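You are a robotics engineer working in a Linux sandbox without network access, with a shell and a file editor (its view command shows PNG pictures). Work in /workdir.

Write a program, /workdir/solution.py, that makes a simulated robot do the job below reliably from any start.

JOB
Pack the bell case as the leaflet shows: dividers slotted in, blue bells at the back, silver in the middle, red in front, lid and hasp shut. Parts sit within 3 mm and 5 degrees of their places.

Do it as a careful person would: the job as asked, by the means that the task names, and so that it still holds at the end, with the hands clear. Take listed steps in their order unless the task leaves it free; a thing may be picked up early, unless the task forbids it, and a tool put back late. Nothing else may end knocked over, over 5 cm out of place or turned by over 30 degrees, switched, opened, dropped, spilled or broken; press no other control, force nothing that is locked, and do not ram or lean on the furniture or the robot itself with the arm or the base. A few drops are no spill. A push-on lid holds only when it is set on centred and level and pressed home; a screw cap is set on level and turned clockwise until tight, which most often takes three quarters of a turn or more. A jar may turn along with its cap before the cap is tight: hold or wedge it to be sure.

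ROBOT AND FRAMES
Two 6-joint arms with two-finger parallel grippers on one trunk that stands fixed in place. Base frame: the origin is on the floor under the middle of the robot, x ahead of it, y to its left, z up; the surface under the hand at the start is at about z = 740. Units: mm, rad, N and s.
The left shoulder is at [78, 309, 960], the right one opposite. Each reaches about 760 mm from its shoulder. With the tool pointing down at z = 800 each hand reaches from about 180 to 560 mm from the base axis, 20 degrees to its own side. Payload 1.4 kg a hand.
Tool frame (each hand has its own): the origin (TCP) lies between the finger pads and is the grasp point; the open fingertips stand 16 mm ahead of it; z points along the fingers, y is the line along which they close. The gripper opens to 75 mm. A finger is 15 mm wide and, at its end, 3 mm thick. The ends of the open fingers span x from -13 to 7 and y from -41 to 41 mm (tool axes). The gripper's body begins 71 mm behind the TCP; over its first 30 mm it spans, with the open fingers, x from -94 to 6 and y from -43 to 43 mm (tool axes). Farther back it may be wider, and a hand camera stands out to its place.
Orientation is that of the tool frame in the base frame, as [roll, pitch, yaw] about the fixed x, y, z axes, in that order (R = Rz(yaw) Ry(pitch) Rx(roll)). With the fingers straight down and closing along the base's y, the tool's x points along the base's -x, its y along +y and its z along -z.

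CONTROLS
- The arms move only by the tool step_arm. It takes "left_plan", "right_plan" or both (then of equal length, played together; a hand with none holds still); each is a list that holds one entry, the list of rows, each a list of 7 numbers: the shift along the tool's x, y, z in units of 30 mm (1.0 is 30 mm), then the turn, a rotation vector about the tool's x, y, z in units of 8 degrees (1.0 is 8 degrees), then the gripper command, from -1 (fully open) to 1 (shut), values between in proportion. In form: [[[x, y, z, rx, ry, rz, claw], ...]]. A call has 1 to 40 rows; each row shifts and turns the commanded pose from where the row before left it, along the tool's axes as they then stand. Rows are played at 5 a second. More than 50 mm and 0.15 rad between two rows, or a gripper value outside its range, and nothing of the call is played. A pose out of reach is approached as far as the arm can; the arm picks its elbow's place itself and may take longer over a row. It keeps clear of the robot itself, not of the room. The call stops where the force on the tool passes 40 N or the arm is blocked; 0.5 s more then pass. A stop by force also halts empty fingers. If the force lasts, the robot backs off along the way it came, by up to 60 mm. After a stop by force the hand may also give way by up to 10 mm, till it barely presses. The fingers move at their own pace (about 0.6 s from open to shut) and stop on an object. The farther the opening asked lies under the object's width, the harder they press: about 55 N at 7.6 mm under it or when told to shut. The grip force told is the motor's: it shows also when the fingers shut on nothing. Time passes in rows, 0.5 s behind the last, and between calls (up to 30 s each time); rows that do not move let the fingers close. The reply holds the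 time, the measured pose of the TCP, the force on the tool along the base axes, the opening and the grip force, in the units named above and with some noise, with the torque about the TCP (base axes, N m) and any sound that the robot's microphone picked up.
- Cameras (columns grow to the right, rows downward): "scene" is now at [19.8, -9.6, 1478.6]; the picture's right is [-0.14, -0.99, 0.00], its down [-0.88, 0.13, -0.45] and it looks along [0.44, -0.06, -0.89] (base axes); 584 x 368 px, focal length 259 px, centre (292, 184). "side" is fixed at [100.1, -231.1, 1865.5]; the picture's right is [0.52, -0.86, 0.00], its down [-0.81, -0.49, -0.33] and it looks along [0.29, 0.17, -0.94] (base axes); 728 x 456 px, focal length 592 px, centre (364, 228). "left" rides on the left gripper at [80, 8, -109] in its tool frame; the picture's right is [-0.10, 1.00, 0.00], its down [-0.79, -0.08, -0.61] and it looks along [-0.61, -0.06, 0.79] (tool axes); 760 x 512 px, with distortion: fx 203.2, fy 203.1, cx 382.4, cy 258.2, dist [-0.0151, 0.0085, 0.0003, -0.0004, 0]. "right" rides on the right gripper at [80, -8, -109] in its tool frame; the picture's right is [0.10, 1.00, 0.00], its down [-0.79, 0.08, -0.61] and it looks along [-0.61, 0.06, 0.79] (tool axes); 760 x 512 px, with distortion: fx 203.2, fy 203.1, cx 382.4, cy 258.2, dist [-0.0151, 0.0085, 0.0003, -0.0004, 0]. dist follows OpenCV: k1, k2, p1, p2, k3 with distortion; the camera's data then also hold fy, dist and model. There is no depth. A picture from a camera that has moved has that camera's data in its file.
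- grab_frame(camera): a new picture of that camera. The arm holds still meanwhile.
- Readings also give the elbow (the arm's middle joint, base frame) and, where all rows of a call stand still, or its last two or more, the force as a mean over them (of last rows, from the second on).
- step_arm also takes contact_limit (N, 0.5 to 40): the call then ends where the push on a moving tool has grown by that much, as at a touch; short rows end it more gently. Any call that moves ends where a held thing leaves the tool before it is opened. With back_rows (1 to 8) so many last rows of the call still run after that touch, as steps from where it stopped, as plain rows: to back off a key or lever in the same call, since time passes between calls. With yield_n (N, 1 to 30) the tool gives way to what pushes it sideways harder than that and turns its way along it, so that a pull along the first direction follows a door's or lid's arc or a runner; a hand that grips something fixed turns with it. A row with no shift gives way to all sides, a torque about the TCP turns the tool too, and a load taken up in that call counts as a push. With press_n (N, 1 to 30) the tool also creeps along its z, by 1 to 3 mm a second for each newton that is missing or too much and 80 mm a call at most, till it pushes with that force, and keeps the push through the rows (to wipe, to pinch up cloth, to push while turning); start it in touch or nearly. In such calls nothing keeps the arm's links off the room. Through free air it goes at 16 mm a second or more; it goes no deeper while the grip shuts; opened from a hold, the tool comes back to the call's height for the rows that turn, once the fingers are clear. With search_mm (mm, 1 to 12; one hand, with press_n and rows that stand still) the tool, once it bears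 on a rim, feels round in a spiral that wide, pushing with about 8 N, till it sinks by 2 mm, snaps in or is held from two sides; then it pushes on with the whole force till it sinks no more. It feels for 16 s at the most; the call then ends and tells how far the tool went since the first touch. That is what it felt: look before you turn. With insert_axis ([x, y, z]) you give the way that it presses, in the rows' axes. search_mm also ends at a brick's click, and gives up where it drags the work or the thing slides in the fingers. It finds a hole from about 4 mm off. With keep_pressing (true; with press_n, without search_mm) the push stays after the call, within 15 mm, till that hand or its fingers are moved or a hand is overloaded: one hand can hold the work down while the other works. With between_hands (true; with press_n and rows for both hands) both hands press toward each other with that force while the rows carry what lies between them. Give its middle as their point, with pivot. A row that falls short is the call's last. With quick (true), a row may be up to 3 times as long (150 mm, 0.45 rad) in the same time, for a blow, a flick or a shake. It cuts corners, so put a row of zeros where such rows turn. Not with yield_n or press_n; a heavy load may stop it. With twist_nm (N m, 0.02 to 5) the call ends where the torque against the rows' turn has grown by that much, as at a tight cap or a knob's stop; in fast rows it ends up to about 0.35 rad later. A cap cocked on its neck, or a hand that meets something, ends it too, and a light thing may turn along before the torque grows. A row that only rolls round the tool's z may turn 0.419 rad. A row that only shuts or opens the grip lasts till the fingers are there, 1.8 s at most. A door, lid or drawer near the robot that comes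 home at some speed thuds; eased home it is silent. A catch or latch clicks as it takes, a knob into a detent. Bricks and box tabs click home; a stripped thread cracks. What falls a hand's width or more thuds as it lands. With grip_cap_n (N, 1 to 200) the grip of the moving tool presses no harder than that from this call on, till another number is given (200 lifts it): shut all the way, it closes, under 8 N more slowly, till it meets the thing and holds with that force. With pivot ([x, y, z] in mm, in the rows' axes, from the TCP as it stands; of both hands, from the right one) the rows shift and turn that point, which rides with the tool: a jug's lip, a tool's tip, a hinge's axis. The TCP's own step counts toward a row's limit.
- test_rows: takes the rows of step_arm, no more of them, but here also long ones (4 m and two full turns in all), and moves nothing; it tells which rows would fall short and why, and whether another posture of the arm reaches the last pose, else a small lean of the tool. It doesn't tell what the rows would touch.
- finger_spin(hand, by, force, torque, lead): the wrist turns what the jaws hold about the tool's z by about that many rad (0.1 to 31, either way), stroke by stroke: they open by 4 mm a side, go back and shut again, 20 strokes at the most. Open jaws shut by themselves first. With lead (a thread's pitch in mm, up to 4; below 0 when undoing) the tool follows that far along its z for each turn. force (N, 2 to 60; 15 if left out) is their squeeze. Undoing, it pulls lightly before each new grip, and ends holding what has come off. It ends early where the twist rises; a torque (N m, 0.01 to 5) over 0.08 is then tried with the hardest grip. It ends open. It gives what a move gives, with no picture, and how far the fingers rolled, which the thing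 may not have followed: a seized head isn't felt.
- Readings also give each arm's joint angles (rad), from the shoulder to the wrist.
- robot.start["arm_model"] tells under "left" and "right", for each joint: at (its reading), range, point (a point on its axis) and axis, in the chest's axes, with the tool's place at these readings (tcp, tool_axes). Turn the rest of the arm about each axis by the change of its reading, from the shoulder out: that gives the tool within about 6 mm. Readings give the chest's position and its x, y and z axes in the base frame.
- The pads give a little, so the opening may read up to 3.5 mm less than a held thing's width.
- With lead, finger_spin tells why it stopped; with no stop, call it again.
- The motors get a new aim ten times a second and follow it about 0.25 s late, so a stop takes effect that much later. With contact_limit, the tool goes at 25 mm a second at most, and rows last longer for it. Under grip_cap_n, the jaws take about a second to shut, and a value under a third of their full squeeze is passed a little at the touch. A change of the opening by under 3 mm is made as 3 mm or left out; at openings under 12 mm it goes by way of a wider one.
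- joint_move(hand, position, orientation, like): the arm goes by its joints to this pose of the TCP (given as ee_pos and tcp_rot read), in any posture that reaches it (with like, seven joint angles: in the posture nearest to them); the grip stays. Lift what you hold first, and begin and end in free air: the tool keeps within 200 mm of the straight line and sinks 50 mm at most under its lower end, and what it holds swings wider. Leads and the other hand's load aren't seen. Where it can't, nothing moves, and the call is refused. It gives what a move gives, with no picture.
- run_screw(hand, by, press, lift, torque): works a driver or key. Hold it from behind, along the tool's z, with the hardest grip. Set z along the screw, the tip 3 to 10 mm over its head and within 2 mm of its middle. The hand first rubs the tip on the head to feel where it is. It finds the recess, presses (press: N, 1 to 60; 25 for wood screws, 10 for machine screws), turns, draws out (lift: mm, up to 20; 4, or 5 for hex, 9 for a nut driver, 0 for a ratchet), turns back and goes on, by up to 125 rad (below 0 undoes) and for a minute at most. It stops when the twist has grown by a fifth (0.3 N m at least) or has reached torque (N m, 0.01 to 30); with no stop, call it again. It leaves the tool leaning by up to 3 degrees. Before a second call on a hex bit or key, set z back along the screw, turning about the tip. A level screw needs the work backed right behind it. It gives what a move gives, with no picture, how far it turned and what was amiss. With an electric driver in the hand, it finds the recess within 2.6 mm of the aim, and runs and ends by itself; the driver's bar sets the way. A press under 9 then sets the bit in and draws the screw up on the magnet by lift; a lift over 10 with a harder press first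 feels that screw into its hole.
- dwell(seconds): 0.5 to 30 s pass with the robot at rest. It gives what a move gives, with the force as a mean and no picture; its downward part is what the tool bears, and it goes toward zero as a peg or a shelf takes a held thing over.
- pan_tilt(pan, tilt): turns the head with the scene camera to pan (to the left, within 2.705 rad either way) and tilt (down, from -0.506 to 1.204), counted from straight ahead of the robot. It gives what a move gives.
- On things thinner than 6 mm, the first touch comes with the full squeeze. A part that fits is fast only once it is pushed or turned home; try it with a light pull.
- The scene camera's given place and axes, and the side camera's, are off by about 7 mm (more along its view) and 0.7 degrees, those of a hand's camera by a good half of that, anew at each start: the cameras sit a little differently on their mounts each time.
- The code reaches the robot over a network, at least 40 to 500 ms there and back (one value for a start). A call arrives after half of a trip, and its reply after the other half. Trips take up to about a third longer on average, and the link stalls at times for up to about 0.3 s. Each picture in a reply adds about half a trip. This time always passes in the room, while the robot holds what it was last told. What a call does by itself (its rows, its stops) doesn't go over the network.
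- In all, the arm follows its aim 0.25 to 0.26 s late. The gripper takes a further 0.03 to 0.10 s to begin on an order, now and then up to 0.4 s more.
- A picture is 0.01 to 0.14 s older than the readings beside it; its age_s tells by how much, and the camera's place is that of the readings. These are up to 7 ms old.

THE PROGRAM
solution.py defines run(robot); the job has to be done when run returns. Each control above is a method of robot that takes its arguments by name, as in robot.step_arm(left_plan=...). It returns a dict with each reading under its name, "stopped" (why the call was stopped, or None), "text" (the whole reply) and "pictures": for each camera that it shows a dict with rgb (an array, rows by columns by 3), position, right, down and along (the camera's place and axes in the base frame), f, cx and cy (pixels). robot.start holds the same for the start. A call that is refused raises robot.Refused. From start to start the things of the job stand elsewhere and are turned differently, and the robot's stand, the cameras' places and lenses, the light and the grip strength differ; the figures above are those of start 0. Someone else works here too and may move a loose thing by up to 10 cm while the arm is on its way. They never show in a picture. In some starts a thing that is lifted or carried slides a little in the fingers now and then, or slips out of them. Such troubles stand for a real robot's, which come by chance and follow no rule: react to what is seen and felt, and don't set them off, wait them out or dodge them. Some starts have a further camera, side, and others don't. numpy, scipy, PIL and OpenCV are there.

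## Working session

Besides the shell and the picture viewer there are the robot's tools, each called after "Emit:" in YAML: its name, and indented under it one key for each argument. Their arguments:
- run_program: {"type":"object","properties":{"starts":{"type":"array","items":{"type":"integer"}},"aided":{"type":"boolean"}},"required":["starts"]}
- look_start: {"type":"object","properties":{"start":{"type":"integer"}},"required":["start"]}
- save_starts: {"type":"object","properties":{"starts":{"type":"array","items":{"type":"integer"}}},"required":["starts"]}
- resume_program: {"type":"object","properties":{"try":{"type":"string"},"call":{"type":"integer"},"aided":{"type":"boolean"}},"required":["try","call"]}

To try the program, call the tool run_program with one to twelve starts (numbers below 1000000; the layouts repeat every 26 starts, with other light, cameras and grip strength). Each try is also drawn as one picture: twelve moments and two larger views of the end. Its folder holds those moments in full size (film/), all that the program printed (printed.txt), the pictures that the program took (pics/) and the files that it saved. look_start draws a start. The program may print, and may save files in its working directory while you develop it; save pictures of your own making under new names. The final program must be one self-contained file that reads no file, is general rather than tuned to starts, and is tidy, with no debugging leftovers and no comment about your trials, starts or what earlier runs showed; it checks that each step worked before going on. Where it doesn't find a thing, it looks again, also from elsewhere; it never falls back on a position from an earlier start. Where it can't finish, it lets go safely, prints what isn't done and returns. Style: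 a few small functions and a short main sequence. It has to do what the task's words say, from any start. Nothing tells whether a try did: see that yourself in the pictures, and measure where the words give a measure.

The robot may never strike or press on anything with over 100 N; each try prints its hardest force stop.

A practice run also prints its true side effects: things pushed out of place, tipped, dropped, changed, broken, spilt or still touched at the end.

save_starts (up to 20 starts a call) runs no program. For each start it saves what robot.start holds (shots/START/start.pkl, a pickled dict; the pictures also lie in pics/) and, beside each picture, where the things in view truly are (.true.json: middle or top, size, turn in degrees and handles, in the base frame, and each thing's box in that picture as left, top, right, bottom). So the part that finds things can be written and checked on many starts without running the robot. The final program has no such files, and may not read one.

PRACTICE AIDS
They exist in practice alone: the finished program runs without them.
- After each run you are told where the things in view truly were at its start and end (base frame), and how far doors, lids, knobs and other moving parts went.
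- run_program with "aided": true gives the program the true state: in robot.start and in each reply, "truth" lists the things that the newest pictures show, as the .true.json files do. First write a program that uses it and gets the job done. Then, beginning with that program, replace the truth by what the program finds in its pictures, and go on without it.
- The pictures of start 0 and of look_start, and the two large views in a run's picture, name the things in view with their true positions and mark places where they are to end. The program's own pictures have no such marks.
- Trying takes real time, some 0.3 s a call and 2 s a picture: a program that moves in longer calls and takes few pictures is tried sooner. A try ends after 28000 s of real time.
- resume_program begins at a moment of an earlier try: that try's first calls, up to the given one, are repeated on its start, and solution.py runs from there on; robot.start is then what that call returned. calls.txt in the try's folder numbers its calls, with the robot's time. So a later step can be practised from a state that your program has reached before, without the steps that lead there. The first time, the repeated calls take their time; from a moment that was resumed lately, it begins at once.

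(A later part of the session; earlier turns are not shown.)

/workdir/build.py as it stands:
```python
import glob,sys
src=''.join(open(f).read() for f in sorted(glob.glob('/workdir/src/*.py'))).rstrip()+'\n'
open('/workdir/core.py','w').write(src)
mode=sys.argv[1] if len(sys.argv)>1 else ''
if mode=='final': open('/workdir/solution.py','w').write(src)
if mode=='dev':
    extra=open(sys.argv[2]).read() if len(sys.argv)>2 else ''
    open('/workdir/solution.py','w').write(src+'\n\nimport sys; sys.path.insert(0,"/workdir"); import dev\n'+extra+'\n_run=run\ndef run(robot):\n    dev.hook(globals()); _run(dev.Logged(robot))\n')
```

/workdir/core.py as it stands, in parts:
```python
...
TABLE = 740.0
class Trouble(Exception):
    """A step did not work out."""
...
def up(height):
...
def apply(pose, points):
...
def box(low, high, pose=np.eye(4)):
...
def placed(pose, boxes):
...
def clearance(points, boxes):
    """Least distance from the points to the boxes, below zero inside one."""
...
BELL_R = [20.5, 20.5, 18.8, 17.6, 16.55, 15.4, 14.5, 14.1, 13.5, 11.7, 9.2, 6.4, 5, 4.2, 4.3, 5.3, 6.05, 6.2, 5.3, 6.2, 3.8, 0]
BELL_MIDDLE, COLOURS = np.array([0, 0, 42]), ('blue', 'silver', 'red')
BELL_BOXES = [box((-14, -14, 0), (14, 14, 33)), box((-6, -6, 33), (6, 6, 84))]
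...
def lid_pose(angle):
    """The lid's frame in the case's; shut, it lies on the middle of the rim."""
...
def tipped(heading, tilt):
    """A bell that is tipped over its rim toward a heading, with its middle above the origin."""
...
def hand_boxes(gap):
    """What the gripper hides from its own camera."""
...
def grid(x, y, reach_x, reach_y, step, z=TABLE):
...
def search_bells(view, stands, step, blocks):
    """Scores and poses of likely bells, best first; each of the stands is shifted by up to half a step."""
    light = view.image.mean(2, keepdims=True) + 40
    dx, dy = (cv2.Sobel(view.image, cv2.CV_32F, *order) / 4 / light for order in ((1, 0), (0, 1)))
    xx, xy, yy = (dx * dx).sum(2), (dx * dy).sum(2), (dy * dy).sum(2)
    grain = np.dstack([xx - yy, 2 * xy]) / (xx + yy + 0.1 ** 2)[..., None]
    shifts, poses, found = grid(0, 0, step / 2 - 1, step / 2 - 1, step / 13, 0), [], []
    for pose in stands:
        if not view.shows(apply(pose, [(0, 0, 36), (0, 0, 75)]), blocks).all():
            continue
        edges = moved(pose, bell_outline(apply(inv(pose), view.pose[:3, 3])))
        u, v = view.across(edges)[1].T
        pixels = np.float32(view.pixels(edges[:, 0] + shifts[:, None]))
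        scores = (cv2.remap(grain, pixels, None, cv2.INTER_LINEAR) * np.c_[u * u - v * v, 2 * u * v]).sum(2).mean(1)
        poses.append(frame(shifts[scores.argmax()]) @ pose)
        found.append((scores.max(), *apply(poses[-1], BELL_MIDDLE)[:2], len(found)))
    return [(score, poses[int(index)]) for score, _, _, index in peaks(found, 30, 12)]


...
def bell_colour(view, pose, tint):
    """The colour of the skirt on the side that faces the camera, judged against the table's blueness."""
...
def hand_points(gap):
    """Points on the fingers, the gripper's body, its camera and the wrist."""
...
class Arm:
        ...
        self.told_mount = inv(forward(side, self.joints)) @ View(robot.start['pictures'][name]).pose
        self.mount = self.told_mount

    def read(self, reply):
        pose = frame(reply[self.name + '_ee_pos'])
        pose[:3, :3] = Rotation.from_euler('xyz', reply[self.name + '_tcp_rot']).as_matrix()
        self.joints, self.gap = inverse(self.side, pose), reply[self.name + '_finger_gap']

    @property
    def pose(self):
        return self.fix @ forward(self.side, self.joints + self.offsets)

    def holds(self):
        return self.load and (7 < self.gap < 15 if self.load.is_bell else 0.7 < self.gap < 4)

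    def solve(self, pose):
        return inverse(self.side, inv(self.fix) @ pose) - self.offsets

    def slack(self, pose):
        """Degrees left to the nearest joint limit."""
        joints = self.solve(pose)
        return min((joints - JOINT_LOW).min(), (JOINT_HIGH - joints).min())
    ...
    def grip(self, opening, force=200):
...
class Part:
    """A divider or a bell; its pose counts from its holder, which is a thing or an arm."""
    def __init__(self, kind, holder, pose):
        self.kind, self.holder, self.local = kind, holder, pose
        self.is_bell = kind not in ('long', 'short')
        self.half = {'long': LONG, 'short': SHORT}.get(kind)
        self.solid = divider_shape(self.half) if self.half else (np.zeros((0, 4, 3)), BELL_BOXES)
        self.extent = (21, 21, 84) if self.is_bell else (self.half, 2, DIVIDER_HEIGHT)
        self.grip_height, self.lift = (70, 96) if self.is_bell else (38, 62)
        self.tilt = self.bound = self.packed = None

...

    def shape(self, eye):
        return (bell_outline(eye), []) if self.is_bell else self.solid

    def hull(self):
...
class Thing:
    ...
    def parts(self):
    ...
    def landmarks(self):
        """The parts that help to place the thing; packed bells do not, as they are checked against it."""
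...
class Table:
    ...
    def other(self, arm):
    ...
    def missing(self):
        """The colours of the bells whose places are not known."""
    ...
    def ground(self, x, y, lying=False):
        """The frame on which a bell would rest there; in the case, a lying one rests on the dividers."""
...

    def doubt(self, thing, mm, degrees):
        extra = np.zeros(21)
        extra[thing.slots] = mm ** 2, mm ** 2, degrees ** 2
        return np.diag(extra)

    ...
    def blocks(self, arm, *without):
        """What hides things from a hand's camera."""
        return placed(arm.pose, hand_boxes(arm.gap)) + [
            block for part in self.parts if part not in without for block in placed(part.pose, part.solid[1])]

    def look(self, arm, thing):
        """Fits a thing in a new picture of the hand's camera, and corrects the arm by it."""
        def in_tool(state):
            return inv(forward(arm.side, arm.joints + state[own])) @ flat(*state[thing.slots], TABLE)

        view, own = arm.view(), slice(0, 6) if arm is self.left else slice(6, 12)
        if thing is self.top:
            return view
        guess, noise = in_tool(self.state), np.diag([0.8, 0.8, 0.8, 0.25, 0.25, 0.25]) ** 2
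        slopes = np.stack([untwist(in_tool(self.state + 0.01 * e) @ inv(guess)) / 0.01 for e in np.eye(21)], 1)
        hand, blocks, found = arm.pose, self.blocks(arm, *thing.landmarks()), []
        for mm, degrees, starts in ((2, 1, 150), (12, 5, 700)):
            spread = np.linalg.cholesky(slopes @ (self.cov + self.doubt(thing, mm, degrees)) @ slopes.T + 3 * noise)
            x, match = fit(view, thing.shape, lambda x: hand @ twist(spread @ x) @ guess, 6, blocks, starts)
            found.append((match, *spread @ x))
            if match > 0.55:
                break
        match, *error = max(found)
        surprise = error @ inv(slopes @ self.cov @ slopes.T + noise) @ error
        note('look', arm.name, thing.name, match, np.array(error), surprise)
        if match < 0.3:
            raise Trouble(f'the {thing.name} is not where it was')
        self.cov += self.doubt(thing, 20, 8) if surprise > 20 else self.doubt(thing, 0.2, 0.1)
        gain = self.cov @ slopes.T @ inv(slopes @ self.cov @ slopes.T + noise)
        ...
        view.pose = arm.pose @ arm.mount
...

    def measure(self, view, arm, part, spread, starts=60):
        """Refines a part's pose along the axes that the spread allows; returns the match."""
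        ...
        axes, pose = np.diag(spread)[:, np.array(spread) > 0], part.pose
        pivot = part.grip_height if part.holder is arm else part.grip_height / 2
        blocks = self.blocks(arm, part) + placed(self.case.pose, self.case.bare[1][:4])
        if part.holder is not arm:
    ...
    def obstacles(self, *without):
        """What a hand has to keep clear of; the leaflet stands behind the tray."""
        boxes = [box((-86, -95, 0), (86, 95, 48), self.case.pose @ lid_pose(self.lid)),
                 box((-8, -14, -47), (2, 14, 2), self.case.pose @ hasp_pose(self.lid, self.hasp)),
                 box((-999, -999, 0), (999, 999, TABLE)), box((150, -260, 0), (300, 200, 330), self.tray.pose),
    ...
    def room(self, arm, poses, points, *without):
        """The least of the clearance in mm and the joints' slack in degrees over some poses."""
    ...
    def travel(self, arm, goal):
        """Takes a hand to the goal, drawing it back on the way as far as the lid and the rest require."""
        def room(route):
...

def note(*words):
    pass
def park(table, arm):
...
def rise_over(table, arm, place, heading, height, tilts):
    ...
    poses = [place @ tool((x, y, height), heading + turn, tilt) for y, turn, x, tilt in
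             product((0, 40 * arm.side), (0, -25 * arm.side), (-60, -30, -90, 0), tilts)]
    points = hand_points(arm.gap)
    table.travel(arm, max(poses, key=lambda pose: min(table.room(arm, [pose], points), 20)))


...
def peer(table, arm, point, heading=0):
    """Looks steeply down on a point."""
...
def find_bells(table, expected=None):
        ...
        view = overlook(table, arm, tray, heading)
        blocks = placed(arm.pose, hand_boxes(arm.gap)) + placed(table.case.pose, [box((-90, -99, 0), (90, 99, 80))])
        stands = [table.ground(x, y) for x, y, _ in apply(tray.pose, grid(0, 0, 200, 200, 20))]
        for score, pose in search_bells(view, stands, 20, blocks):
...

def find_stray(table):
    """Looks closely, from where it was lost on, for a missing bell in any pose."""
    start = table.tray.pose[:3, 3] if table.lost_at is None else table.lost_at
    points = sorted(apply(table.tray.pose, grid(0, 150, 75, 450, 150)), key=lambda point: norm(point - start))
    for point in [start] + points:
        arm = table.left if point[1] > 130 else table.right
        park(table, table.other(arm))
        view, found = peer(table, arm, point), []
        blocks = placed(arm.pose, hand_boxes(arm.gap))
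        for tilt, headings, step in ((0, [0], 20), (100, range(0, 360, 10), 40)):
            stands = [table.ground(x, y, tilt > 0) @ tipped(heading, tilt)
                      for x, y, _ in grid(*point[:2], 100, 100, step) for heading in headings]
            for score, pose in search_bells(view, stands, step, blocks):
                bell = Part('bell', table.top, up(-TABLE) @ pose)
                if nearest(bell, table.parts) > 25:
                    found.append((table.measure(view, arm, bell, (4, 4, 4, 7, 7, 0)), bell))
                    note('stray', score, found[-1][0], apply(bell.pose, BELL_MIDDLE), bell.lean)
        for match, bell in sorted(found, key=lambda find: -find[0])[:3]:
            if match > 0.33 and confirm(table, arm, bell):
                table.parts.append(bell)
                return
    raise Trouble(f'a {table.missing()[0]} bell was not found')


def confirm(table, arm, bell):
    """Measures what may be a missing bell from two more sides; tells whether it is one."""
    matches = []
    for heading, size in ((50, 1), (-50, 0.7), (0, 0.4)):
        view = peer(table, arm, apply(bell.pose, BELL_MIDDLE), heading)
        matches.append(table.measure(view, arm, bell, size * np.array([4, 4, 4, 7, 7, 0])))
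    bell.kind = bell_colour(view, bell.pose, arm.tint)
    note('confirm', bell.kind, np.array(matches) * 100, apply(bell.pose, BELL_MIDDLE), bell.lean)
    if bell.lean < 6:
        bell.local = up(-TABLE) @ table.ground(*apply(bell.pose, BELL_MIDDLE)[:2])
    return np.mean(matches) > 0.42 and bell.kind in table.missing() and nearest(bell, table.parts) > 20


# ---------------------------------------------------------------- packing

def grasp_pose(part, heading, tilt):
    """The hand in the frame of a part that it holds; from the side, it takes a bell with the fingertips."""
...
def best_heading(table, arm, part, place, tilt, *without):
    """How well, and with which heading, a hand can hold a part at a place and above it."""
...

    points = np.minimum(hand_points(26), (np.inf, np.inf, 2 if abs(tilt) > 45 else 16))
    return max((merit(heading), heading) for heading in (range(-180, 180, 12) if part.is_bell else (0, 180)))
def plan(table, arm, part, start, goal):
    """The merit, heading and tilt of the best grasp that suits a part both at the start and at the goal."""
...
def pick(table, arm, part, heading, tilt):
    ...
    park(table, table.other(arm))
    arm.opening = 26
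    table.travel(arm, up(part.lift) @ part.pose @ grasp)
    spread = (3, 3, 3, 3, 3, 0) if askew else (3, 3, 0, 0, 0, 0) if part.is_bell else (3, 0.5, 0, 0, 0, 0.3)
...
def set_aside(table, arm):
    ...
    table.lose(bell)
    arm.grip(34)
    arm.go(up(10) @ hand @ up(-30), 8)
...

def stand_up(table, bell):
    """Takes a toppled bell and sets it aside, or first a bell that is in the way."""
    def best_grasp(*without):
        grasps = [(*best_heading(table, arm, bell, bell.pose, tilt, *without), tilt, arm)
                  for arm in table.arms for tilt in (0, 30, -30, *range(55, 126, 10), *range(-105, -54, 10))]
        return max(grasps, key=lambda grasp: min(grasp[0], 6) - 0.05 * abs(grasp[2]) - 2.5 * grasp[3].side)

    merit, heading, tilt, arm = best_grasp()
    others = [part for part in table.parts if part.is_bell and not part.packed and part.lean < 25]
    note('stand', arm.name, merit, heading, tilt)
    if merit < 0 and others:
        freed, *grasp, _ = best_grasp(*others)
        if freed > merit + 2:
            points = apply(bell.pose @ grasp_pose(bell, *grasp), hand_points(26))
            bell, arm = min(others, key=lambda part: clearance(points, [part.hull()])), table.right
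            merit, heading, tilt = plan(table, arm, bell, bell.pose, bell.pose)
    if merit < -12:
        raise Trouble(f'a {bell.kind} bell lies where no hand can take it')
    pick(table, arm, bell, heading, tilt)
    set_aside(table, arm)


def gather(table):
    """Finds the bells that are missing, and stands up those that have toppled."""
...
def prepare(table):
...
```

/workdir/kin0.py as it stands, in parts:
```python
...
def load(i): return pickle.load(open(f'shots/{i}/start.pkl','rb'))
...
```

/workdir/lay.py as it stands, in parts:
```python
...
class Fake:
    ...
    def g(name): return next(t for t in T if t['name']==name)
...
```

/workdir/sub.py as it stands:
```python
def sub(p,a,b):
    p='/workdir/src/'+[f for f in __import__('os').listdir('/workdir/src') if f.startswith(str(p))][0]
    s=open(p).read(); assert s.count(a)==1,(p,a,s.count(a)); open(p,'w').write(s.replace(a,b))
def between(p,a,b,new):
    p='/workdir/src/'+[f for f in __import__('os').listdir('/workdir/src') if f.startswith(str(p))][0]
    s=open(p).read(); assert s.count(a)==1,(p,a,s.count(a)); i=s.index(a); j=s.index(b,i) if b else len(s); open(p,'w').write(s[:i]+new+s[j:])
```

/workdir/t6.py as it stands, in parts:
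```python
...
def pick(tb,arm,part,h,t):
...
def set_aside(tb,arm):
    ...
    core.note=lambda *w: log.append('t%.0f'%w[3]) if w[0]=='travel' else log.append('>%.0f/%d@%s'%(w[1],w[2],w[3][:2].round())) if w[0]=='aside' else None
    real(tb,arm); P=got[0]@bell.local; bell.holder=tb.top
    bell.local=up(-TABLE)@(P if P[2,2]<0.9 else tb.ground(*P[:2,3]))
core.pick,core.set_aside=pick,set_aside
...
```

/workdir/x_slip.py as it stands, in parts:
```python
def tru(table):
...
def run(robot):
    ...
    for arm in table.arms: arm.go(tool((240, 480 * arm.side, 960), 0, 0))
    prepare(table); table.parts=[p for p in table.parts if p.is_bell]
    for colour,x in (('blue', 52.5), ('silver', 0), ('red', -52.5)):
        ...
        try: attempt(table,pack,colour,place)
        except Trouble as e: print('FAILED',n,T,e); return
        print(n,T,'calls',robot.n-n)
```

View /workdir/v/a.png

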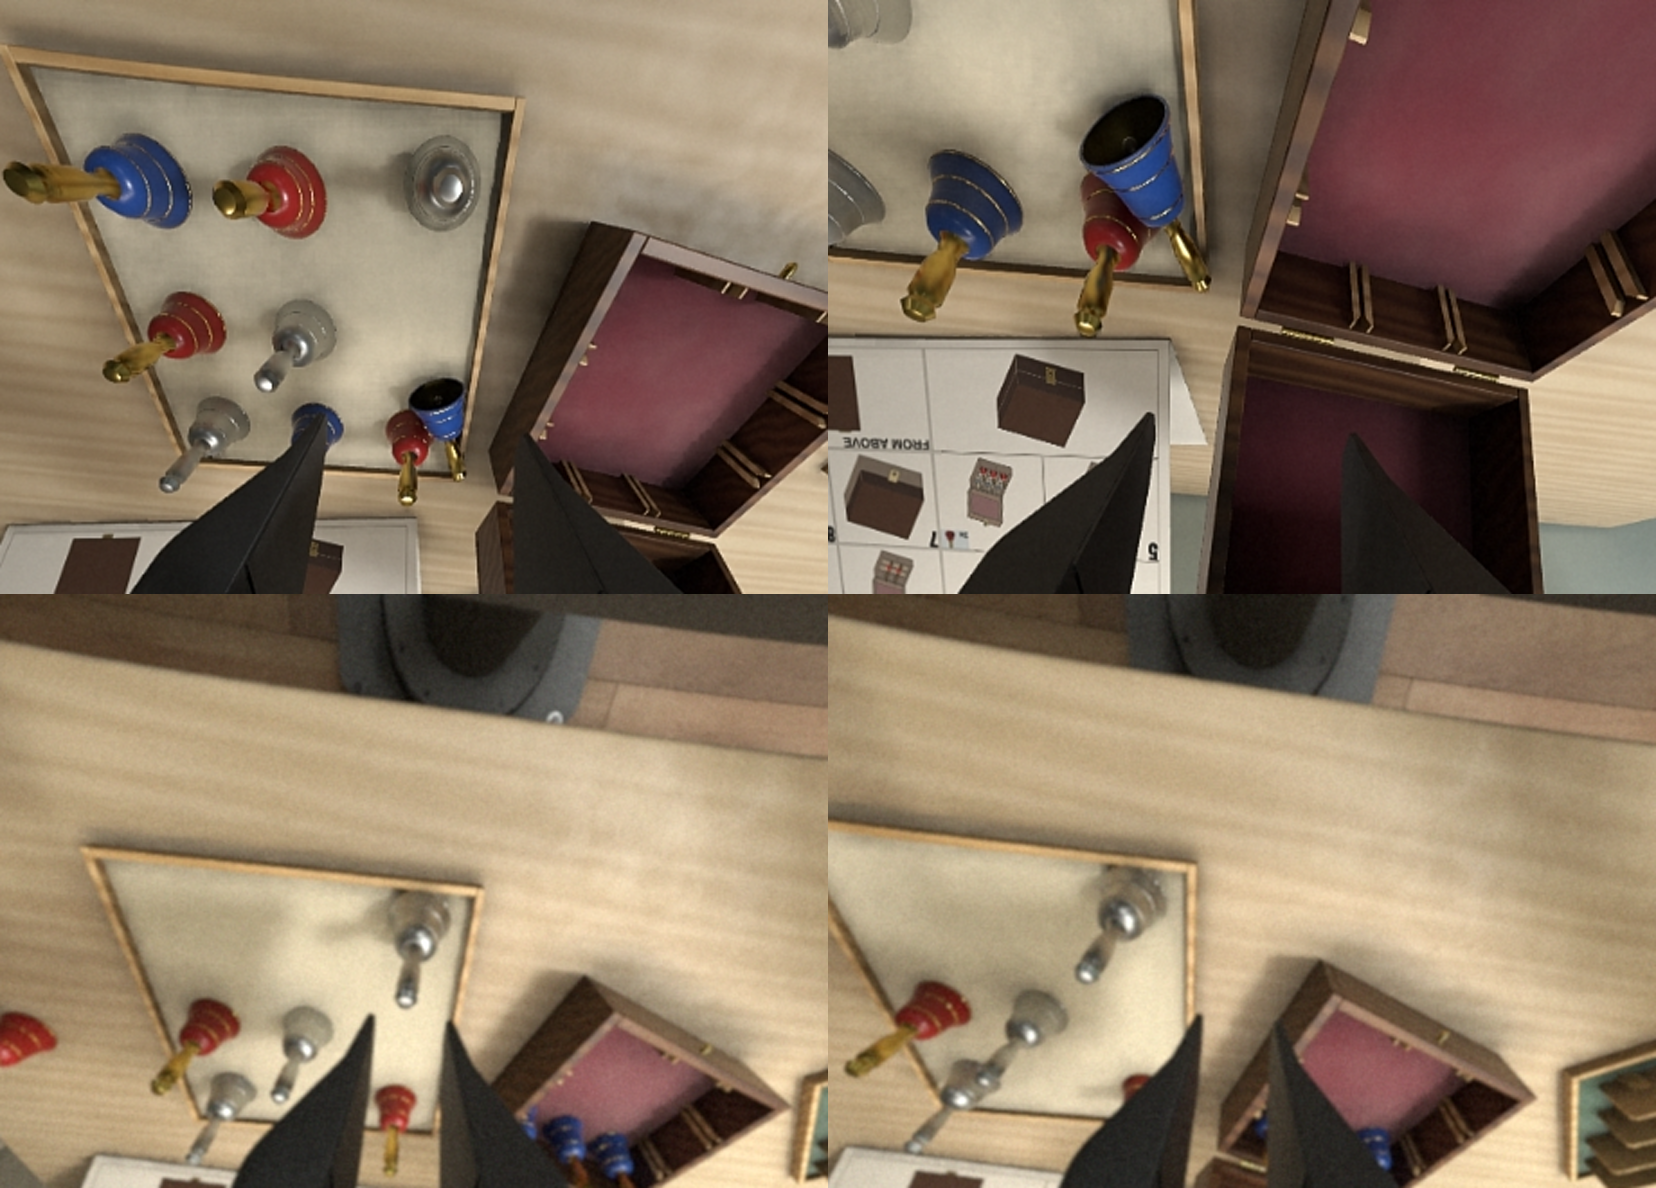

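```bash
cd /workdir && python3 - <<'E'
from sub import *
sub(30,"[(0, 0, 36), (0, 0, 75)]), blocks).all()","[(0, 0, 36), (0, 0, 75)]), blocks).any()")
sub(40,"7 < self.gap < 15 if","7 < self.gap < self.load.opening - 10 if")
sub(50,"""    def shape(self, eye):
        return (bell_outline""","""    @property
    def opening(self):
        return 46 if self.grip_height == SKIRT else 26

    def shape(self, eye):
        return (bell_outline""")
sub(50,"(70, 96) if self.is_bell","(HANDLE, 96) if self.is_bell")
sub(50,"pivot = part.grip_height if part.holder is arm else part.grip_height / 2","pivot = part.grip_height if part.holder is arm else BELL_MIDDLE[2]")
sub(20,"BELL_MIDDLE, COLOURS = np.array([0, 0, 42]), ('blue', 'silver', 'red')","BELL_MIDDLE, HANDLE, SKIRT, COLOURS = np.array([0, 0, 42]), 70, 22, ('blue', 'silver', 'red')")
sub(60,"np.minimum(hand_points(26), (np","np.minimum(hand_points(part.opening), (np")
sub(60,"    arm.opening = 26\n    table.travel(arm, up(part.lift) @ part.pose","    arm.opening = part.opening\n    table.travel(arm, up(part.lift) @ part.pose")
sub(60,"arm.grip(34)","arm.grip(bell.opening + 8)")
sub(60,"(-60, -30, -90, 0), tilts)]","(-60, -30, -90, 0, -140, -200), tilts)]")
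sub(60,"""    table.travel(arm, max(poses, key=lambda pose: min(table.room(arm, [pose], points), 20)))
""","""    poses.sort(key=lambda pose: norm((pose - place)[:2, 3]) > 120)
    table.travel(arm, max(poses, key=lambda pose: min(table.room(arm, [pose], points), 12)))
""")
between(60,"def find_stray(","# ---------------------------------------------------------------- packing",'''def find_stray(table):
    """Looks closely, from where it was lost on, for a missing bell in any pose."""
    start = table.tray.pose[:3, 3] if table.lost_at is None else table.lost_at
    points = sorted(apply(table.tray.pose, grid(0, 150, 75, 450, 150)), key=lambda point: norm(point - start))
    for point in [start] + points:
        arm = table.left if point[1] > 130 else table.right
        park(table, table.other(arm))
        view, found = peer(table, arm, point), []
        for tilt, turn, step in ((0, 360, 20), (12, 45, 20), (100, 10, 40)):
            stands = [table.ground(x, y, tilt > 45) @ tipped(heading, tilt)
                      for x, y, _ in grid(*point[:2], 120, 120, step) for heading in range(0, 360, turn)]
            for score, pose in search_bells(view, stands, step, table.blocks(arm)):
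                bell = Part('bell', table.top, up(-TABLE) @ pose)
                if score > 0.25 and table.admits(bell):
                    found.append((score + table.measure(view, arm, bell, ANY_POSE), bell))
                    note('stray', score, found[-1][0] - score, apply(bell.pose, BELL_MIDDLE), bell.lean)
        for merit, bell in sorted(found, key=lambda find: -find[0])[:3]:
            if merit > 0.62 and confirm(table, arm, bell):
                table.parts.append(bell)
                return
    raise Trouble(f'a {table.missing()[0]} bell was not found')


def confirm(table, arm, bell):
    """Measures what may be a missing bell from more sides; tells whether it is one."""
    matches = []
    for heading, doubt in ((50, 1), (-50, 0.7), (0, 0.4)):
        view = peer(table, arm, apply(bell.pose, BELL_MIDDLE), heading)
        matches.append(table.measure(view, arm, bell, doubt * ANY_POSE))
        if np.mean(matches) < 0.2:
            break
    bell.kind = bell_colour(view, bell.pose, arm.tint)
    note('confirm', bell.kind, np.array(matches) * 100, apply(bell.pose, BELL_MIDDLE), bell.lean, table.admits(bell))
    if bell.lean < 6:
        bell.local = up(-TABLE) @ table.ground(*apply(bell.pose, BELL_MIDDLE)[:2])
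    return np.mean(matches) > 0.33 and bell.kind in table.missing() and table.admits(bell)


''')
sub(60,"def note(*words):","ANY_POSE = np.array([4, 4, 4, 7, 7, 0])\n\n\ndef note(*words):")
sub(50,"""    def doubt(self,""","""    def admits(self, bell):
        \"\"\"Whether a bell could be there: above the ground and not within another.\"\"\"
        axis = apply(bell.pose, [(0, 0, 10), BELL_MIDDLE, (0, 0, 75)])
        others = [block for part in self.parts for block in placed(part.pose, part.solid[1])]
        return (all(z > self.ground(x, y, bell.lean > 45)[2, 3] - 4 for x, y, z in axis)
                and clearance(axis[:2], others) > 3)

    def doubt(self,""")
sub(50,"""        return placed(arm.pose, hand_boxes(arm.gap)) + [
            block for part in self.parts if part not in without for block in placed(part.pose, part.solid[1])]
""","""        boxes = [block for part in self.parts if part not in without for block in placed(part.pose, part.solid[1])]
        if self.case not in without:
            boxes += placed(self.case.pose, self.case.bare[1][:4]) + [self.lid_box()]
        return boxes + placed(arm.pose, hand_boxes(arm.gap))

    def lid_box(self):
        return box((-86, -95, 0), (86, 95, 48), self.case.pose @ lid_pose(self.lid))
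""")
sub(50,"self.blocks(arm, *thing.landmarks()), []","self.blocks(arm, thing, *thing.landmarks()), []")
sub(50,"blocks = self.blocks(arm, part) + placed(self.case.pose, self.case.bare[1][:4])","blocks = self.blocks(arm, part)")
sub(50,"""boxes = [box((-86, -95, 0), (86, 95, 48), self.case.pose @ lid_pose(self.lid)),
                 box((-8,""","""boxes = [self.lid_box(), box((-8,""")
sub(60,"""        blocks = placed(arm.pose, hand_boxes(arm.gap)) + placed(table.case.pose, [box((-90, -99, 0), (90, 99, 80))])
""","""        blocks = placed(arm.pose, hand_boxes(arm.gap)) + placed(table.case.pose, [box((-90, -99, 0), (90, 99, 99))])
""")
between(60,"def stand_up(","def gather(",'''def stand_up(table, bell):
    """Takes a toppled bell, by its skirt if the handle is out of reach, or first a bell that is in the way."""
    others = [part for part in table.parts if part.is_bell and not part.packed and part.lean < 25]
    for bell.grip_height, without in product((HANDLE, SKIRT), ([], others)):
        grasps = [(*best_heading(table, arm, bell, bell.pose, tilt, *without), tilt, arm)
                  for arm in table.arms for tilt in (0, 30, -30, *range(55, 136, 10), *range(-105, -54, 10))]
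        merit, heading, tilt, arm = max(grasps, key=lambda g: min(g[0], 6) - 0.05 * abs(g[2]) - 2.5 * g[3].side)
        note('stand', arm.name, merit, heading, tilt, bell.grip_height, len(without))
        if merit > -2:
            break
    else:
        raise Trouble(f'a {bell.kind} bell lies where no hand can take it')
    if without:
        points = apply(bell.pose @ grasp_pose(bell, heading, tilt), hand_points(bell.opening))
        bell, arm = min(others, key=lambda part: clearance(points, [part.hull()])), table.right
        _, heading, tilt = plan(table, arm, bell, bell.pose, bell.pose)
    pick(table, arm, bell, heading, tilt)
    set_aside(table, arm)


''')
s=open('x_slip.py').read()
s=s.replace("prepare(table); table","""prepare(table); conf=confirm
    def confirm2(table,arm,bell):
        ok=conf(table,arm,bell); m=apply(bell.pose,BELL_MIDDLE); t=min(tru(table),key=lambda t:norm(m-t[2])); note('   is',ok,str(t),norm(m-t[2])); return ok
    globals()['confirm']=confirm2; table""")
s=s.replace("print('FAILED',n,T,e); return","print('FAILED',n,T,e); table.missing=lambda:[]; return")
open('x_slip.py','w').write(s)
s=open('t6.py').read()
s=s.replace("bell.holder=tb.top\n","bell.holder=tb.top; log.append('S'*(bell.grip_height==22)); bell.grip_height=70\n")
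open('t6.py','w').write(s)
E
python3 build.py dev x_slip.py
export OMP_NUM_THREADS=1 OPENBLAS_NUM_THREADS=1; (python3 t6.py 1 18 > /tmp/a 2>&1 & python3 t6.py 3 18 > /tmp/b 2>&1; wait); cut -c1-260 /tmp/a /tmp/b | grep " S \|hand\|stand\|Error\|t-\|>-"
```

```text
18 left 4 [  90. -127.] h-35 r125:4 >12/125@[  43. -231.] t22 S r-65:10 >13/-50@[ -90. -150.] t6  12s
13 left 7 [-76. -66.] h-2 r135:3 >10/135@[  44. -231.] t20  r-75:11 >13/-60@[ -90. -180.] t-1  9s
15 left 1 [114.  24.] h110 r-65:-1 >13/-50@[ -90. -180.] t-3  3s
21 left 9 [ 85. -16.] h-25 r24:13 >14/24@[  30. -270.] t12  r125:1 >5/125@[ -45. -231.] t14 S r-85:9 >4/-70@[ -60. -150.] t-0  15s
12 left 8 [147. -54.] h-110 a blue bell lies where no hand can take it 4s
2 left 8 [113.  -1.] h-31 r32:14 >14/32@[  30. -270.] t12  r24:13 >14/24@[ -60. -210.] t12  r24:14 >14/24@[  60. -180.] t12  r24:14 >14/24@[ -90. -270.] t12  r135:-0 >5/135@[ 59. -11.] t16 S r-75:11 >13/-60@[-30.  90.] t4  33s
21 left 3 [113.  56.] h-177 r-65:2 >13/-50@[-90. -60.] t-8  3s
6 left 9 [  7. 147.] h102 r-75:8 >13/-75@[ -90. -311.] t10 S r75:10 >14/60@[  30. -240.] t15  12s
```

Emit:
run_program:
  starts: [8,3]
  aided: true

```text
start 8: the program ran to its end; ended at 1757 s after 744 calls; force stops 0; side effects: none; picture: runs/028_start8/film.png
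truly, at the start (base frame, mm): bell case middle [461.0, 29.0, 768.0], turned -99.0 degrees; long divider middle [508.0, 318.0, 767.0], turned -97.0 degrees; short divider middle [428.0, 328.0, 767.0], turned -97.0 degrees; long divider middle [468.0, 323.0, 767.0], turned -97.0 degrees; short divider middle [389.0, 333.0, 767.0], turned -97.0 degrees; blue souvenir bell middle [519.0, -220.0, 788.0], turned 91.0 degrees; blue souvenir bell middle [371.0, -299.0, 788.0], turned 91.0 degrees; blue souvenir bell middle [442.0, -147.0, 788.0], turned 91.0 degrees; silver souvenir bell middle [358.0, -140.0, 788.0], turned 114.0 degrees; silver souvenir bell middle [521.0, -295.0, 788.0], turned 91.0 degrees; silver souvenir bell middle [444.0, -222.0, 788.0], turned 91.0 degrees; red souvenir bell middle [446.0, -297.0, 788.0], turned 91.0 degrees; red souvenir bell middle [517.0, -145.0, 788.0], turned 91.0 degrees; red souvenir bell middle [369.0, -224.0, 788.0], turned 91.0 degrees; divider tray middle [448.0, 326.0, 753.0], turned -97.0 degrees; souvenir bell tray middle [444.0, -222.0, 747.0], turned -89.0 degrees
truly, at the end (base frame, mm): bell case middle [462.0, 28.0, 768.0], turned -98.0 degrees; long divider middle [508.0, 318.0, 767.0], turned -97.0 degrees; short divider middle [428.0, 328.0, 767.0], turned -97.0 degrees; long divider middle [468.0, 323.0, 767.0], turned -97.0 degrees; short divider middle [389.0, 333.0, 767.0], turned -97.0 degrees; blue souvenir bell middle [509.0, -39.0, 790.0], turned -132.0 degrees; blue souvenir bell middle [518.0, 19.0, 790.0], turned 95.0 degrees; blue souvenir bell middle [525.0, 77.0, 790.0], turned 50.0 degrees; silver souvenir bell middle [474.0, 84.0, 790.0], turned 168.0 degrees; silver souvenir bell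 middle [457.0, -31.0, 790.0], turned 34.0 degrees; silver souvenir bell middle [466.0, 28.0, 790.0], turned 168.0 degrees; red souvenir bell middle [445.0, -297.0, 788.0], turned 91.0 degrees; red souvenir bell middle [363.0, -416.0, 782.0], turned 43.0 degrees; red souvenir bell middle [369.0, -226.0, 788.0], turned 92.0 degrees; divider tray middle [448.0, 326.0, 753.0], turned -97.0 degrees; souvenir bell tray middle [444.0, -223.0, 747.0], turned -89.0 degrees
truly, parts that move: brass hasp turns from 0 (shut) to 100 (open) degrees: 80 at the start, 80 to 80 on the way, 80 at the end; bell case lid turns from 0 (shut) to 100 (open) degrees: 100 at the start, 100 to 100 on the way, 100 at the end
151 the right arm fell short [array([241., 480., 960.]), array([ 220., -138.,  951.])]
40 [('b', 94, [509, -114, 763])] calls 166
227 [('b', 12, [356, -280, 791])] calls 49
372 the right arm fell short [array([239., 482., 960.]), array([ 245., -114.,  939.])]
297 [('b', 94, [511, -133, 763]), ('s', 0, [359, -367, 782])] calls 128
445 [('s', 100, [376, -430, 753]), ('r', 0, [401, -459, 782])] calls 94
559 [('s', 0, [444, -198, 788])] calls 51
630 [('s', 0, [523, -306, 788])] calls 34
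741 the right arm fell short [array([239., 483., 960.]), array([ 200., -429.,  940.])]
FAILED 684 [('r', 95, [340, -193, 762])] the right arm fell short

start 3: the program ran to its end; ended at 2238 s after 933 calls; force stops 0; side effects: none; picture: runs/028_start3/film.png
truly, at the start (base frame, mm): bell case middle [430.0, 127.0, 768.0], turned -111.0 degrees; long divider middle [465.0, 477.0, 767.0], turned -55.0 degrees; short divider middle [399.0, 432.0, 767.0], turned -55.0 degrees; long divider middle [432.0, 454.0, 767.0], turned -55.0 degrees; short divider middle [366.0, 409.0, 767.0], turned -55.0 degrees; blue souvenir bell middle [460.0, -140.0, 788.0], turned 90.0 degrees; blue souvenir bell middle [310.0, -215.0, 788.0], turned 90.0 degrees; blue souvenir bell middle [385.0, -65.0, 788.0], turned 90.0 degrees; silver souvenir bell middle [310.0, -65.0, 788.0], turned 90.0 degrees; silver souvenir bell middle [460.0, -215.0, 788.0], turned 90.0 degrees; silver souvenir bell middle [385.0, -140.0, 788.0], turned 90.0 degrees; red souvenir bell middle [385.0, -215.0, 788.0], turned 90.0 degrees; red souvenir bell middle [460.0, -65.0, 788.0], turned 90.0 degrees; red souvenir bell middle [306.0, -150.0, 788.0], turned -149.0 degrees; brass hasp middle [554.0, 78.0, 991.0], turned to 80.0 degrees (shut 0.0, open 100.0); bell case lid middle [558.0, 76.0, 877.0], turned to 100.0 degrees (shut 0.0, open 100.0)
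truly, at the end (base frame, mm): bell case middle [430.0, 127.0, 768.0], turned -111.0 degrees; long divider middle [465.0, 477.0, 767.0], turned -55.0 degrees; short divider middle [399.0, 432.0, 767.0], turned -55.0 degrees; long divider middle [432.0, 454.0, 767.0], turned -55.0 degrees; short divider middle [366.0, 409.0, 767.0], turned -55.0 degrees; blue souvenir bell middle [462.0, 52.0, 790.0], turned 6.0 degrees; blue souvenir bell middle [482.0, 107.0, 790.0], turned -150.0 degrees; blue souvenir bell middle [503.0, 162.0, 790.0], turned 105.0 degrees; silver souvenir bell middle [298.0, -407.0, 752.0], turned 178.0 degrees; silver souvenir bell middle [460.0, -215.0, 788.0], turned 90.0 degrees; silver souvenir bell middle [445.0, -287.0, 782.0], turned 66.0 degrees; red souvenir bell middle [385.0, -215.0, 788.0], turned 90.0 degrees; red souvenir bell middle [446.0, -380.0, 782.0], turned 19.0 degrees; red souvenir bell middle [306.0, -150.0, 788.0], turned -149.0 degrees; divider tray middle [415.0, 443.0, 753.0], turned -55.0 degrees; bell case lid middle [556.0, 77.0, 878.0], turned to 98.7 degrees (shut 0.0, open 100.0)
truly, parts that move: brass hasp turns from 0 (shut) to 100 (open) degrees: 80 at the start, 80 to 80 on the way, 80 at the end; bell case lid turns from 0 (shut) to 100 (open) degrees: 100 at the start, 98.7 to 100 on the way, 98.7 at the end
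39 [('b', 0, [382, -83, 788])] calls 39
100 [('b', 100, [264, -367, 753])] calls 108
stopped in row 7 (right hand): the held thing left the tool; the commanded pose is now the measured one
228 [('b', 0, [462, -143, 788])] calls 41
336 stopped in row 14 (right hand): the arm was blocked (forearm on something outside); the commanded pose is now the measured one [array([241., 481., 961.]), array([468., -68., 798.])]
563 a silver bell was not found [array([513., 414., 890.]), array([ 246., -487.,  965.])]
730 a silver bell was not found [array([506., 413., 890.]), array([ 243., -484.,  962.])]
933 a silver bell was not found [array([472., 388., 890.]), array([ 242., -485.,  964.])]
FAILED 290 [('s', 100, [395, -85, 758])] a silver bell was not found
```

```bash
cd /workdir && cat > nt.sh <<'E'
#!/bin/bash
# nt.sh run from to : the notes of a run without the routine lines
awk -v a=$2 -v b=$3 '$1>=a && $1<=b' runs/$1/notes.txt | grep -v " colour \| bell [bsr]\| look \| spot \| hover " | awk '!($2=="stray" && $3+$4<0.62) && !($2=="travel" && $5>8)' | cut -c1-150
E
chmod +x nt.sh; ./nt.sh 028_start8 40 160; echo; ./nt.sh 028_start8 684 750
```

```text
 40 TRUTH [('b', 94, [509, -114, 763])]
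 42 measure bell 0.29 [-1.7 -1.1  0.6  0.5  3.3  0.0]
 42 measure bell 0.24 [-0.6  0.8 -0.5 -7.5  6.5  0.0]
 42 measure bell 0.25 [-1.3  2.8 -1.6  0.3 -1.8  0.0]
 42 measure bell 0.30 [-3.0 -5.2 -1.1  9.4  9.4  0.0]
 42 measure bell 0.04 [1.6 1.8 0.0 0.7 4.4 0.0]
 42 measure bell 0.14 [ -5.2  -3.4   1.2   6.8 -20.2   0.0]
 42 measure bell 0.10 [-3.1 -4.7  0.5  3.8 -0.7  0.0]
 42 measure bell 0.74 [-1.2 -5.1  4.0  3.7 -3.4  0.0]
 42 stray 0.39 0.74 [ 508.1 -111.0  759.4] 96.59
 42 measure bell 0.32 [-0.1  4.2  0.6 -2.4  2.9  0.0]
 42 stray 0.33 0.32 [ 444.5 -115.5  752.9] 102.86
 42 measure bell 0.23 [-0.1 -2.3 -0.3 -4.1 -1.4  0.0]
 42 measure bell 0.25 [ 0.8  2.9  4.0  3.1 -2.7  0.0]
 42 measure bell 0.37 [ -0.6   4.5  -0.1  -8.5 -11.6   0.0]
 42 stray 0.26 0.37 [505.8 -21.8 804.2] 88.37
 42 measure bell 0.25 [ 2.1  2.6 -2.2  4.0 -4.3  0.0]
 44 measure bell 0.56 [-1.9 -2.0  2.2  4.7 -1.9  0.0]
 48 measure bell 0.63 [ 1.7 -6.0 -2.9 -0.3 -0.8  0.0]
 52 measure bell 0.59 [-1.9  0.9  2.6 -0.5  0.0  0.0]
 52 confirm blue [55.7 63.1 58.7] [ 512.7 -116.6  761.4] 93.87 True
 53    is True ('b', 94, [512, -117, 763]) 1.77
 53 stand right -10.59 0 135 70 0
 53 stand right 3.75 0 135 70 8
 55 measure red 0.72 [-1.2 -0.4  0.0  0.0  0.0  0.0]
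 57 measure red 0.74 [-0.6  0.4 -0.8  0.0  0.0  0.0]
 61 grip 11.00 [ 0.4  0.1  0.4 -0.4  0.3 -0.1]
 62 aside 14.00 32 [ -60.0 -240.0    0.0]
 62 travel right 3 6.79 15
 72 measure bell 0.67 [-1.2  0.3  0.6 -1.2  1.1  0.0]
 72 stray 0.62 0.67 [ 393.5 -460.7  782.6] 1.65
 72 measure bell 0.22 [ 4.5 -1.2  0.6  9.7  8.6  0.0]
 72 measure bell 0.48 [-3.4  0.9  0.4 -0.5 -4.6  0.0]
 72 stray 0.59 0.48 [ 387.2 -461.8  786.5] 7.46
 72 measure bell 0.17 [-1.9  1.1  0.5  2.1  1.8  0.0]
 72 measure bell 0.01 [-0.3  0.1 -0.1 -0.1  0.8  0.0]
 72 measure bell 0.28 [-1.9 -1.8  1.5 -7.3  6.2  0.0]
 72 measure bell 0.26 [-1.5  8.5  0.6  3.7  3.8  0.0]
 72 measure bell 0.22 [ 2.1  1.0  0.2 -4.9 12.2  0.0]
 72 measure bell 0.42 [-0.8 -0.3  0.6 -3.6  1.9  0.0]
 72 stray 0.29 0.42 [ 519.3 -351.0  753.6] 101.84
 72 measure bell 0.22 [-3.7 -9.5 -2.4 -4.6 14.7  0.0]
 72 measure bell 0.34 [ 0.6  5.2 -0.8 13.6 -0.9  0.0]
 72 measure bell 0.04 [ 0.8 -0.0  1.4 -0.4 -0.6  0.0]
 72 measure bell 0.24 [ 3.1 -1.5 -2.4  6.9 12.2  0.0]
 74 measure bell 0.63 [-1.0 -0.1  0.7  2.1 -1.9  0.0]
 76 measure bell 0.62 [-0.9 -1.4  0.1 -2.3  0.9  0.0]
 78 measure bell 0.56 [ 0.7  1.4  0.1  1.0 -1.8  0.0]
 78 confirm red [62.6 61.9 56.4] [ 392.3 -460.7  783.5] 1.70 True
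 79    is True ('r', 0, [396, -459, 782]) 4.11
 79 stand right -4.92 0 135 70 0
 79 stand right 3.43 0 135 70 8
 81 measure silver 0.44 [0.1 0.3 0.0 0.0 0.0 0.0]
 83 measure silver 0.43 [ 0.4  0.5 -0.3  0.0  0.0  0.0]
 86 grip 11.00 [-0.8 -0.6 -0.4  0.1 -0.1  0.0]
 87 aside 14.00 24 [ -90.0 -150.0    0.0]
 97 measure bell 0.40 [-1.1  0.2  0.4 -0.6 -0.0  0.0]
 97 stray 0.39 0.40 [ 352.4 -371.5  782.4] 0.60
 97 measure bell 0.36 [ 0.1  0.0 -0.5  0.3 -1.5  0.0]
 97 stray 0.38 0.36 [ 344.3 -371.7  784.9] 10.51
 97 measure bell 0.18 [-2.8 -0.7  1.0  1.9 10.3  0.0]
 97 measure bell 0.34 [ 0.3  0.6  1.3 -0.6 -2.8  0.0]
 97 stray 0.29 0.34 [ 377.4 -363.9  786.6] 9.23
 97 measure bell 0.12 [ 5.7 -9.5  2.1 -4.6 -5.7  0.0]
 97 measure bell 0.16 [ 0.1  1.9 -0.3  6.8  0.3  0.0]
 97 measure bell 0.39 [-2.1  1.3  1.0  7.6 11.2  0.0]
 97 stray 0.33 0.39 [ 490.2 -241.4  760.8] 111.07
 97 measure bell 0.30 [ 3.5 -0.9 -1.8 -0.4 17.8  0.0]
 97 measure bell 0.27 [-0.6 -1.3 -2.4  1.2  0.2  0.0]
 97 measure bell 0.19 [-0.3 -0.4  1.0  0.8 -0.9  0.0]
 97 measure bell 0.24 [-4.4 -1.2  4.3  5.4  9.2  0.0]
 97 measure bell 0.27 [ 2.3 -1.6  1.2  5.2  6.7  0.0]
 97 measure bell 0.47 [ 0.6 -0.8  1.3  0.7  1.5  0.0]
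 97 stray 0.26 0.47 [ 436.1 -344.2  758.0] 101.51
 99 measure bell 0.46 [-0.2  0.4  1.2 -0.0  0.2  0.0]
101 measure bell 0.42 [-1.1 -0.9 -0.3 -2.4 -2.3  0.0]
103 measure bell 0.37 [-0.6  0.3 -0.2  2.6 -1.3  0.0]
103 confirm silver [46.1 41.9 36.5] [ 350.5 -371.7  783.1] 3.53 True
104    is True ('s', 0, [354, -368, 782]) 5.10
104 stand right 2.34 0 135 70 0
106 measure blue 0.51 [ 0.7  5.1 -0.0  2.1 -0.7  0.0]
108 measure blue 0.52 [-1.5 -1.6  0.1 -1.5 -0.6  0.0]
115 grip 11.00 [ 0.5  2.1 -0.6 -0.4  0.0 -0.3]
116 aside 10.12 135 [  45.2 -231.5   20.2]
126 measure bell 0.18 [-2.5  4.8  0.9  2.0 -1.7  0.0]
126 measure bell 0.66 [ 1.2  1.7 -1.6  1.1 -2.8  0.0]
126 stray 0.51 0.66 [ 483.5 -487.0  752.0] 97.25
126 measure bell 0.24 [-1.6  0.9  3.3  0.5 -5.4  0.0]
126 measure bell 0.23 [ 2.1 -0.6  2.3  1.8  1.6  0.0]
126 measure bell 0.23 [-1.7 -0.3 -3.4 -1.4  1.3  0.0]
126 measure bell 0.39 [-1.7 -1.4  0.3 -1.4  0.9  0.0]
126 stray 0.26 0.39 [ 618.3 -423.4  754.5] 100.91
126 measure bell 0.24 [-2.9 -1.9  1.2  0.6  4.4  0.0]
126 measure bell 0.19 [-3.9 -6.3 -0.1 -6.4  6.6  0.0]
128 measure bell 0.60 [ 1.1 -1.7 -0.8 -1.1  0.1  0.0]
130 measure bell 0.59 [-1.2  1.7  3.6  1.0  0.4  0.0]
132 measure bell 0.67 [-0.2 -0.3 -0.8  0.7 -1.2  0.0]
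132 confirm blue [60.3 59.2 66.7] [ 482.7 -488.7  752.1] 96.56 True
133    is True ('b', 100, [482, -485, 752]) 3.80
133 stand right 10.35 -180 -65 70 0
135 measure blue 0.61 [-1.0 -4.8 -2.4 -0.9  1.2  0.0]
137 measure blue 0.50 [ 0.7  0.5  0.4 -0.8  1.2  0.0]
141 grip 11.00 [-1.2 -0.6 -0.3  0.2  0.2 -0.1]
142 aside 12.92 -50 [-90.0  60.0   6.0]
142 travel right 3 5.56 9.25
150 travel right 3 -1.39 6.37
151 TROUBLE the right arm fell short
153 travel right 1 2.50 0.50
160 measure bell 0.68 [-0.7 -0.3 -0.5 -0.1  0.7  0.0]
160 stray 0.67 0.68 [ 345.8 -144.2  787.5] 0.70
160 measure bell 0.21 [ 1.2 -2.1  0.0  4.0 -0.1  0.0]
160 measure bell 0.26 [ 2.7  2.5 -1.5 -8.6 12.1  0.0]
160 stray 0.49 0.26 [ 327.2 -151.1  789.3] 25.58
160 measure bell 0.33 [-1.5  3.1  4.6  6.6  8.1  0.0]
160 stray 0.33 0.33 [ 428.6 -277.5  796.2] 21.15
160 measure bell 0.32 [-2.7 -1.4  3.2  4.1 -5.4  0.0]
160 measure bell 0.20 [-4.0  0.7 -1.4  4.4  8.2  0.0]
160 measure bell 0.28 [-1.9  2.7 -3.5  6.1 -1.0  0.0]
160 measure bell 0.31 [ 1.4 -2.6 -1.1  3.4  3.4  0.0]
160 stray 0.31 0.31 [436.1 -76.8 751.7] 103.37
160 measure bell 0.43 [ 0.2  1.3  1.8  4.4 -6.6  0.0]
160 stray 0.29 0.43 [ 406.6 -108.8  758.3] 93.35
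160 measure bell 0.16 [-0.8 -0.4 -2.8  0.1  1.7  0.0]
160 measure bell 0.27 [  5.3  -1.8  -4.0 -11.5   0.1   0.0]
160 measure bell 0.29 [-0.5  0.8 -1.1 -0.1  2.8  0.0]
160 measure bell 0.24 [ 3.5  1.9 -1.8 -4.1  7.4  0.0]
160 measure bell 0.24 [  0.6   4.1   1.0 -12.1 -14.1   0.0]

684 TRUTH [('r', 95, [340, -193, 762])]
686 measure bell 0.17 [-3.2 -2.3 -0.4  3.1 -7.3  0.0]
686 measure bell 0.19 [ -0.5   2.8  -0.3 -10.9  -1.9   0.0]
686 measure bell 0.07 [-2.8 -5.4  0.3  7.6 -2.0  0.0]
686 measure bell 0.16 [  0.2   4.4   0.6   3.4 -15.1   0.0]
686 measure bell 0.27 [-0.7  2.6  0.4  2.3  1.6  0.0]
686 measure bell 0.18 [ 4.9  1.2 -0.6 -3.1  2.0  0.0]
686 measure bell 0.23 [-2.3 -4.7 -4.1  1.6 12.1  0.0]
686 measure bell 0.22 [-2.5  3.6 -3.3  2.3  0.1  0.0]
686 measure bell 0.48 [ 0.6  0.8 -1.9 -1.1 -7.4  0.0]
686 stray 0.34 0.48 [463.2 -55.3 803.4] 92.63
686 measure bell 0.57 [ 3.1 -3.7  0.5  4.5 -6.0  0.0]
686 stray 0.34 0.57 [ 338.4 -190.5  755.8] 93.97
686 measure bell 0.26 [ 0.0 -0.4  0.2 -0.2  3.2  0.0]
686 measure bell 0.24 [ 1.7  5.0 -2.2 -5.5  3.8  0.0]
686 measure bell 0.45 [-2.0 -0.8 -2.2  6.7 -1.4  0.0]
686 stray 0.29 0.45 [ 549.2 -239.9  761.2] 98.50
686 measure bell 0.48 [ 1.2 -0.3  0.9  0.7  5.5  0.0]
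686 stray 0.28 0.48 [ 482.1 -100.3  751.6] 105.50
686 measure bell 0.26 [-1.2 -0.3 -0.5 -0.4  0.5  0.0]
686 measure bell 0.27 [1.5 0.4 0.8 0.8 0.3 0.0]
686 measure bell 0.00 [0.0 0.0 0.0 0.0 0.0 0.0]
688 measure bell 0.66 [-4.2 -1.3 -2.1 -0.2  0.1  0.0]
690 measure bell 0.58 [ 2.0  3.9  3.2  1.4 -0.1  0.0]
692 measure bell 0.63 [-0.4 -2.1 -2.1 -1.0 -0.2  0.0]
692 confirm red [66.0 57.7 63.1] [ 339.5 -190.3  758.5] 93.88 True
693    is True ('r', 95, [340, -193, 762]) 4.45
693 stand right 2.11 -168 -105 70 0
695 measure red 0.67 [ 1.3 -1.8  0.7 -0.2  0.6  0.0]
697 measure red 0.67 [-0.1 -0.4 -0.8  0.5 -0.1  0.0]
701 grip 11.20 [-1.4 -0.7 -1.6  0.6  0.3 -0.4]
702 aside 12.50 -105 [45.6 68.3 26.2]
702 travel right 1 7.20 6.95
712 measure bell 0.26 [ 0.2 -1.9 -0.0  6.8  0.8  0.0]
712 measure bell 0.18 [-1.8  5.8 -1.7 11.0 -3.2  0.0]
712 measure bell 0.62 [ 5.2  0.8 -1.5 -1.2 -2.0  0.0]
712 stray 0.50 0.62 [ 470.4 -191.9  754.1] 97.95
712 measure bell 0.34 [ 2.3 -0.6 -1.5  4.4  4.6  0.0]
712 stray 0.38 0.34 [ 550.6 -112.2  756.9] 104.56
712 measure bell 0.34 [ 3.0 -0.9 -1.7  3.7  2.9  0.0]
712 stray 0.35 0.34 [608.6 -69.3 750.2] 102.88
712 measure bell 0.24 [ 2.2  1.1  0.3 -0.8  5.1  0.0]
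712 measure bell 0.23 [ 1.2  0.8 -0.4 -3.0  0.7  0.0]
712 measure bell 0.25 [ 3.4 -0.7 -7.0  2.1 14.7  0.0]
712 measure bell 0.25 [ 2.2 -1.6 -2.0  0.1 10.1  0.0]
712 measure bell 0.21 [1.2 2.2 0.5 0.3 4.3 0.0]
712 measure bell 0.36 [-0.9  3.1 -1.0 -5.2  5.2  0.0]
712 stray 0.26 0.36 [ 564.4 -261.2  760.0] 105.14
712 measure bell 0.27 [ 0.9  0.8 -0.7 -1.3 -2.4  0.0]
714 measure bell 0.64 [ 1.3 -1.0 -4.2 -1.6  0.6  0.0]
716 measure bell 0.61 [-2.0  1.3  5.3  1.9  0.3  0.0]
718 measure bell 0.63 [ 0.9 -1.6 -3.0 -0.2 -1.6  0.0]
718 confirm red [63.9 61.3 63.3] [ 470.0 -189.6  754.2] 97.23 True
719    is True ('r', 100, [472, -190, 759]) 5.23
719 stand right 7.74 -180 -65 70 0
721 measure red 0.58 [-1.4  1.1 -3.0 -0.9  0.6  0.0]
723 measure red 0.27 [-0.5 -3.4  0.2  3.9 -0.5  0.0]
730 grip 10.80 [-0.2 -4.0  2.5  0.5 -0.3  0.0]
731 aside 12.94 -50 [ -90.0 -180.0    0.0]
740 travel right 3 0.92 2.80
741 TROUBLE the right arm fell short
743 travel right 1 -0.69 0.20
```

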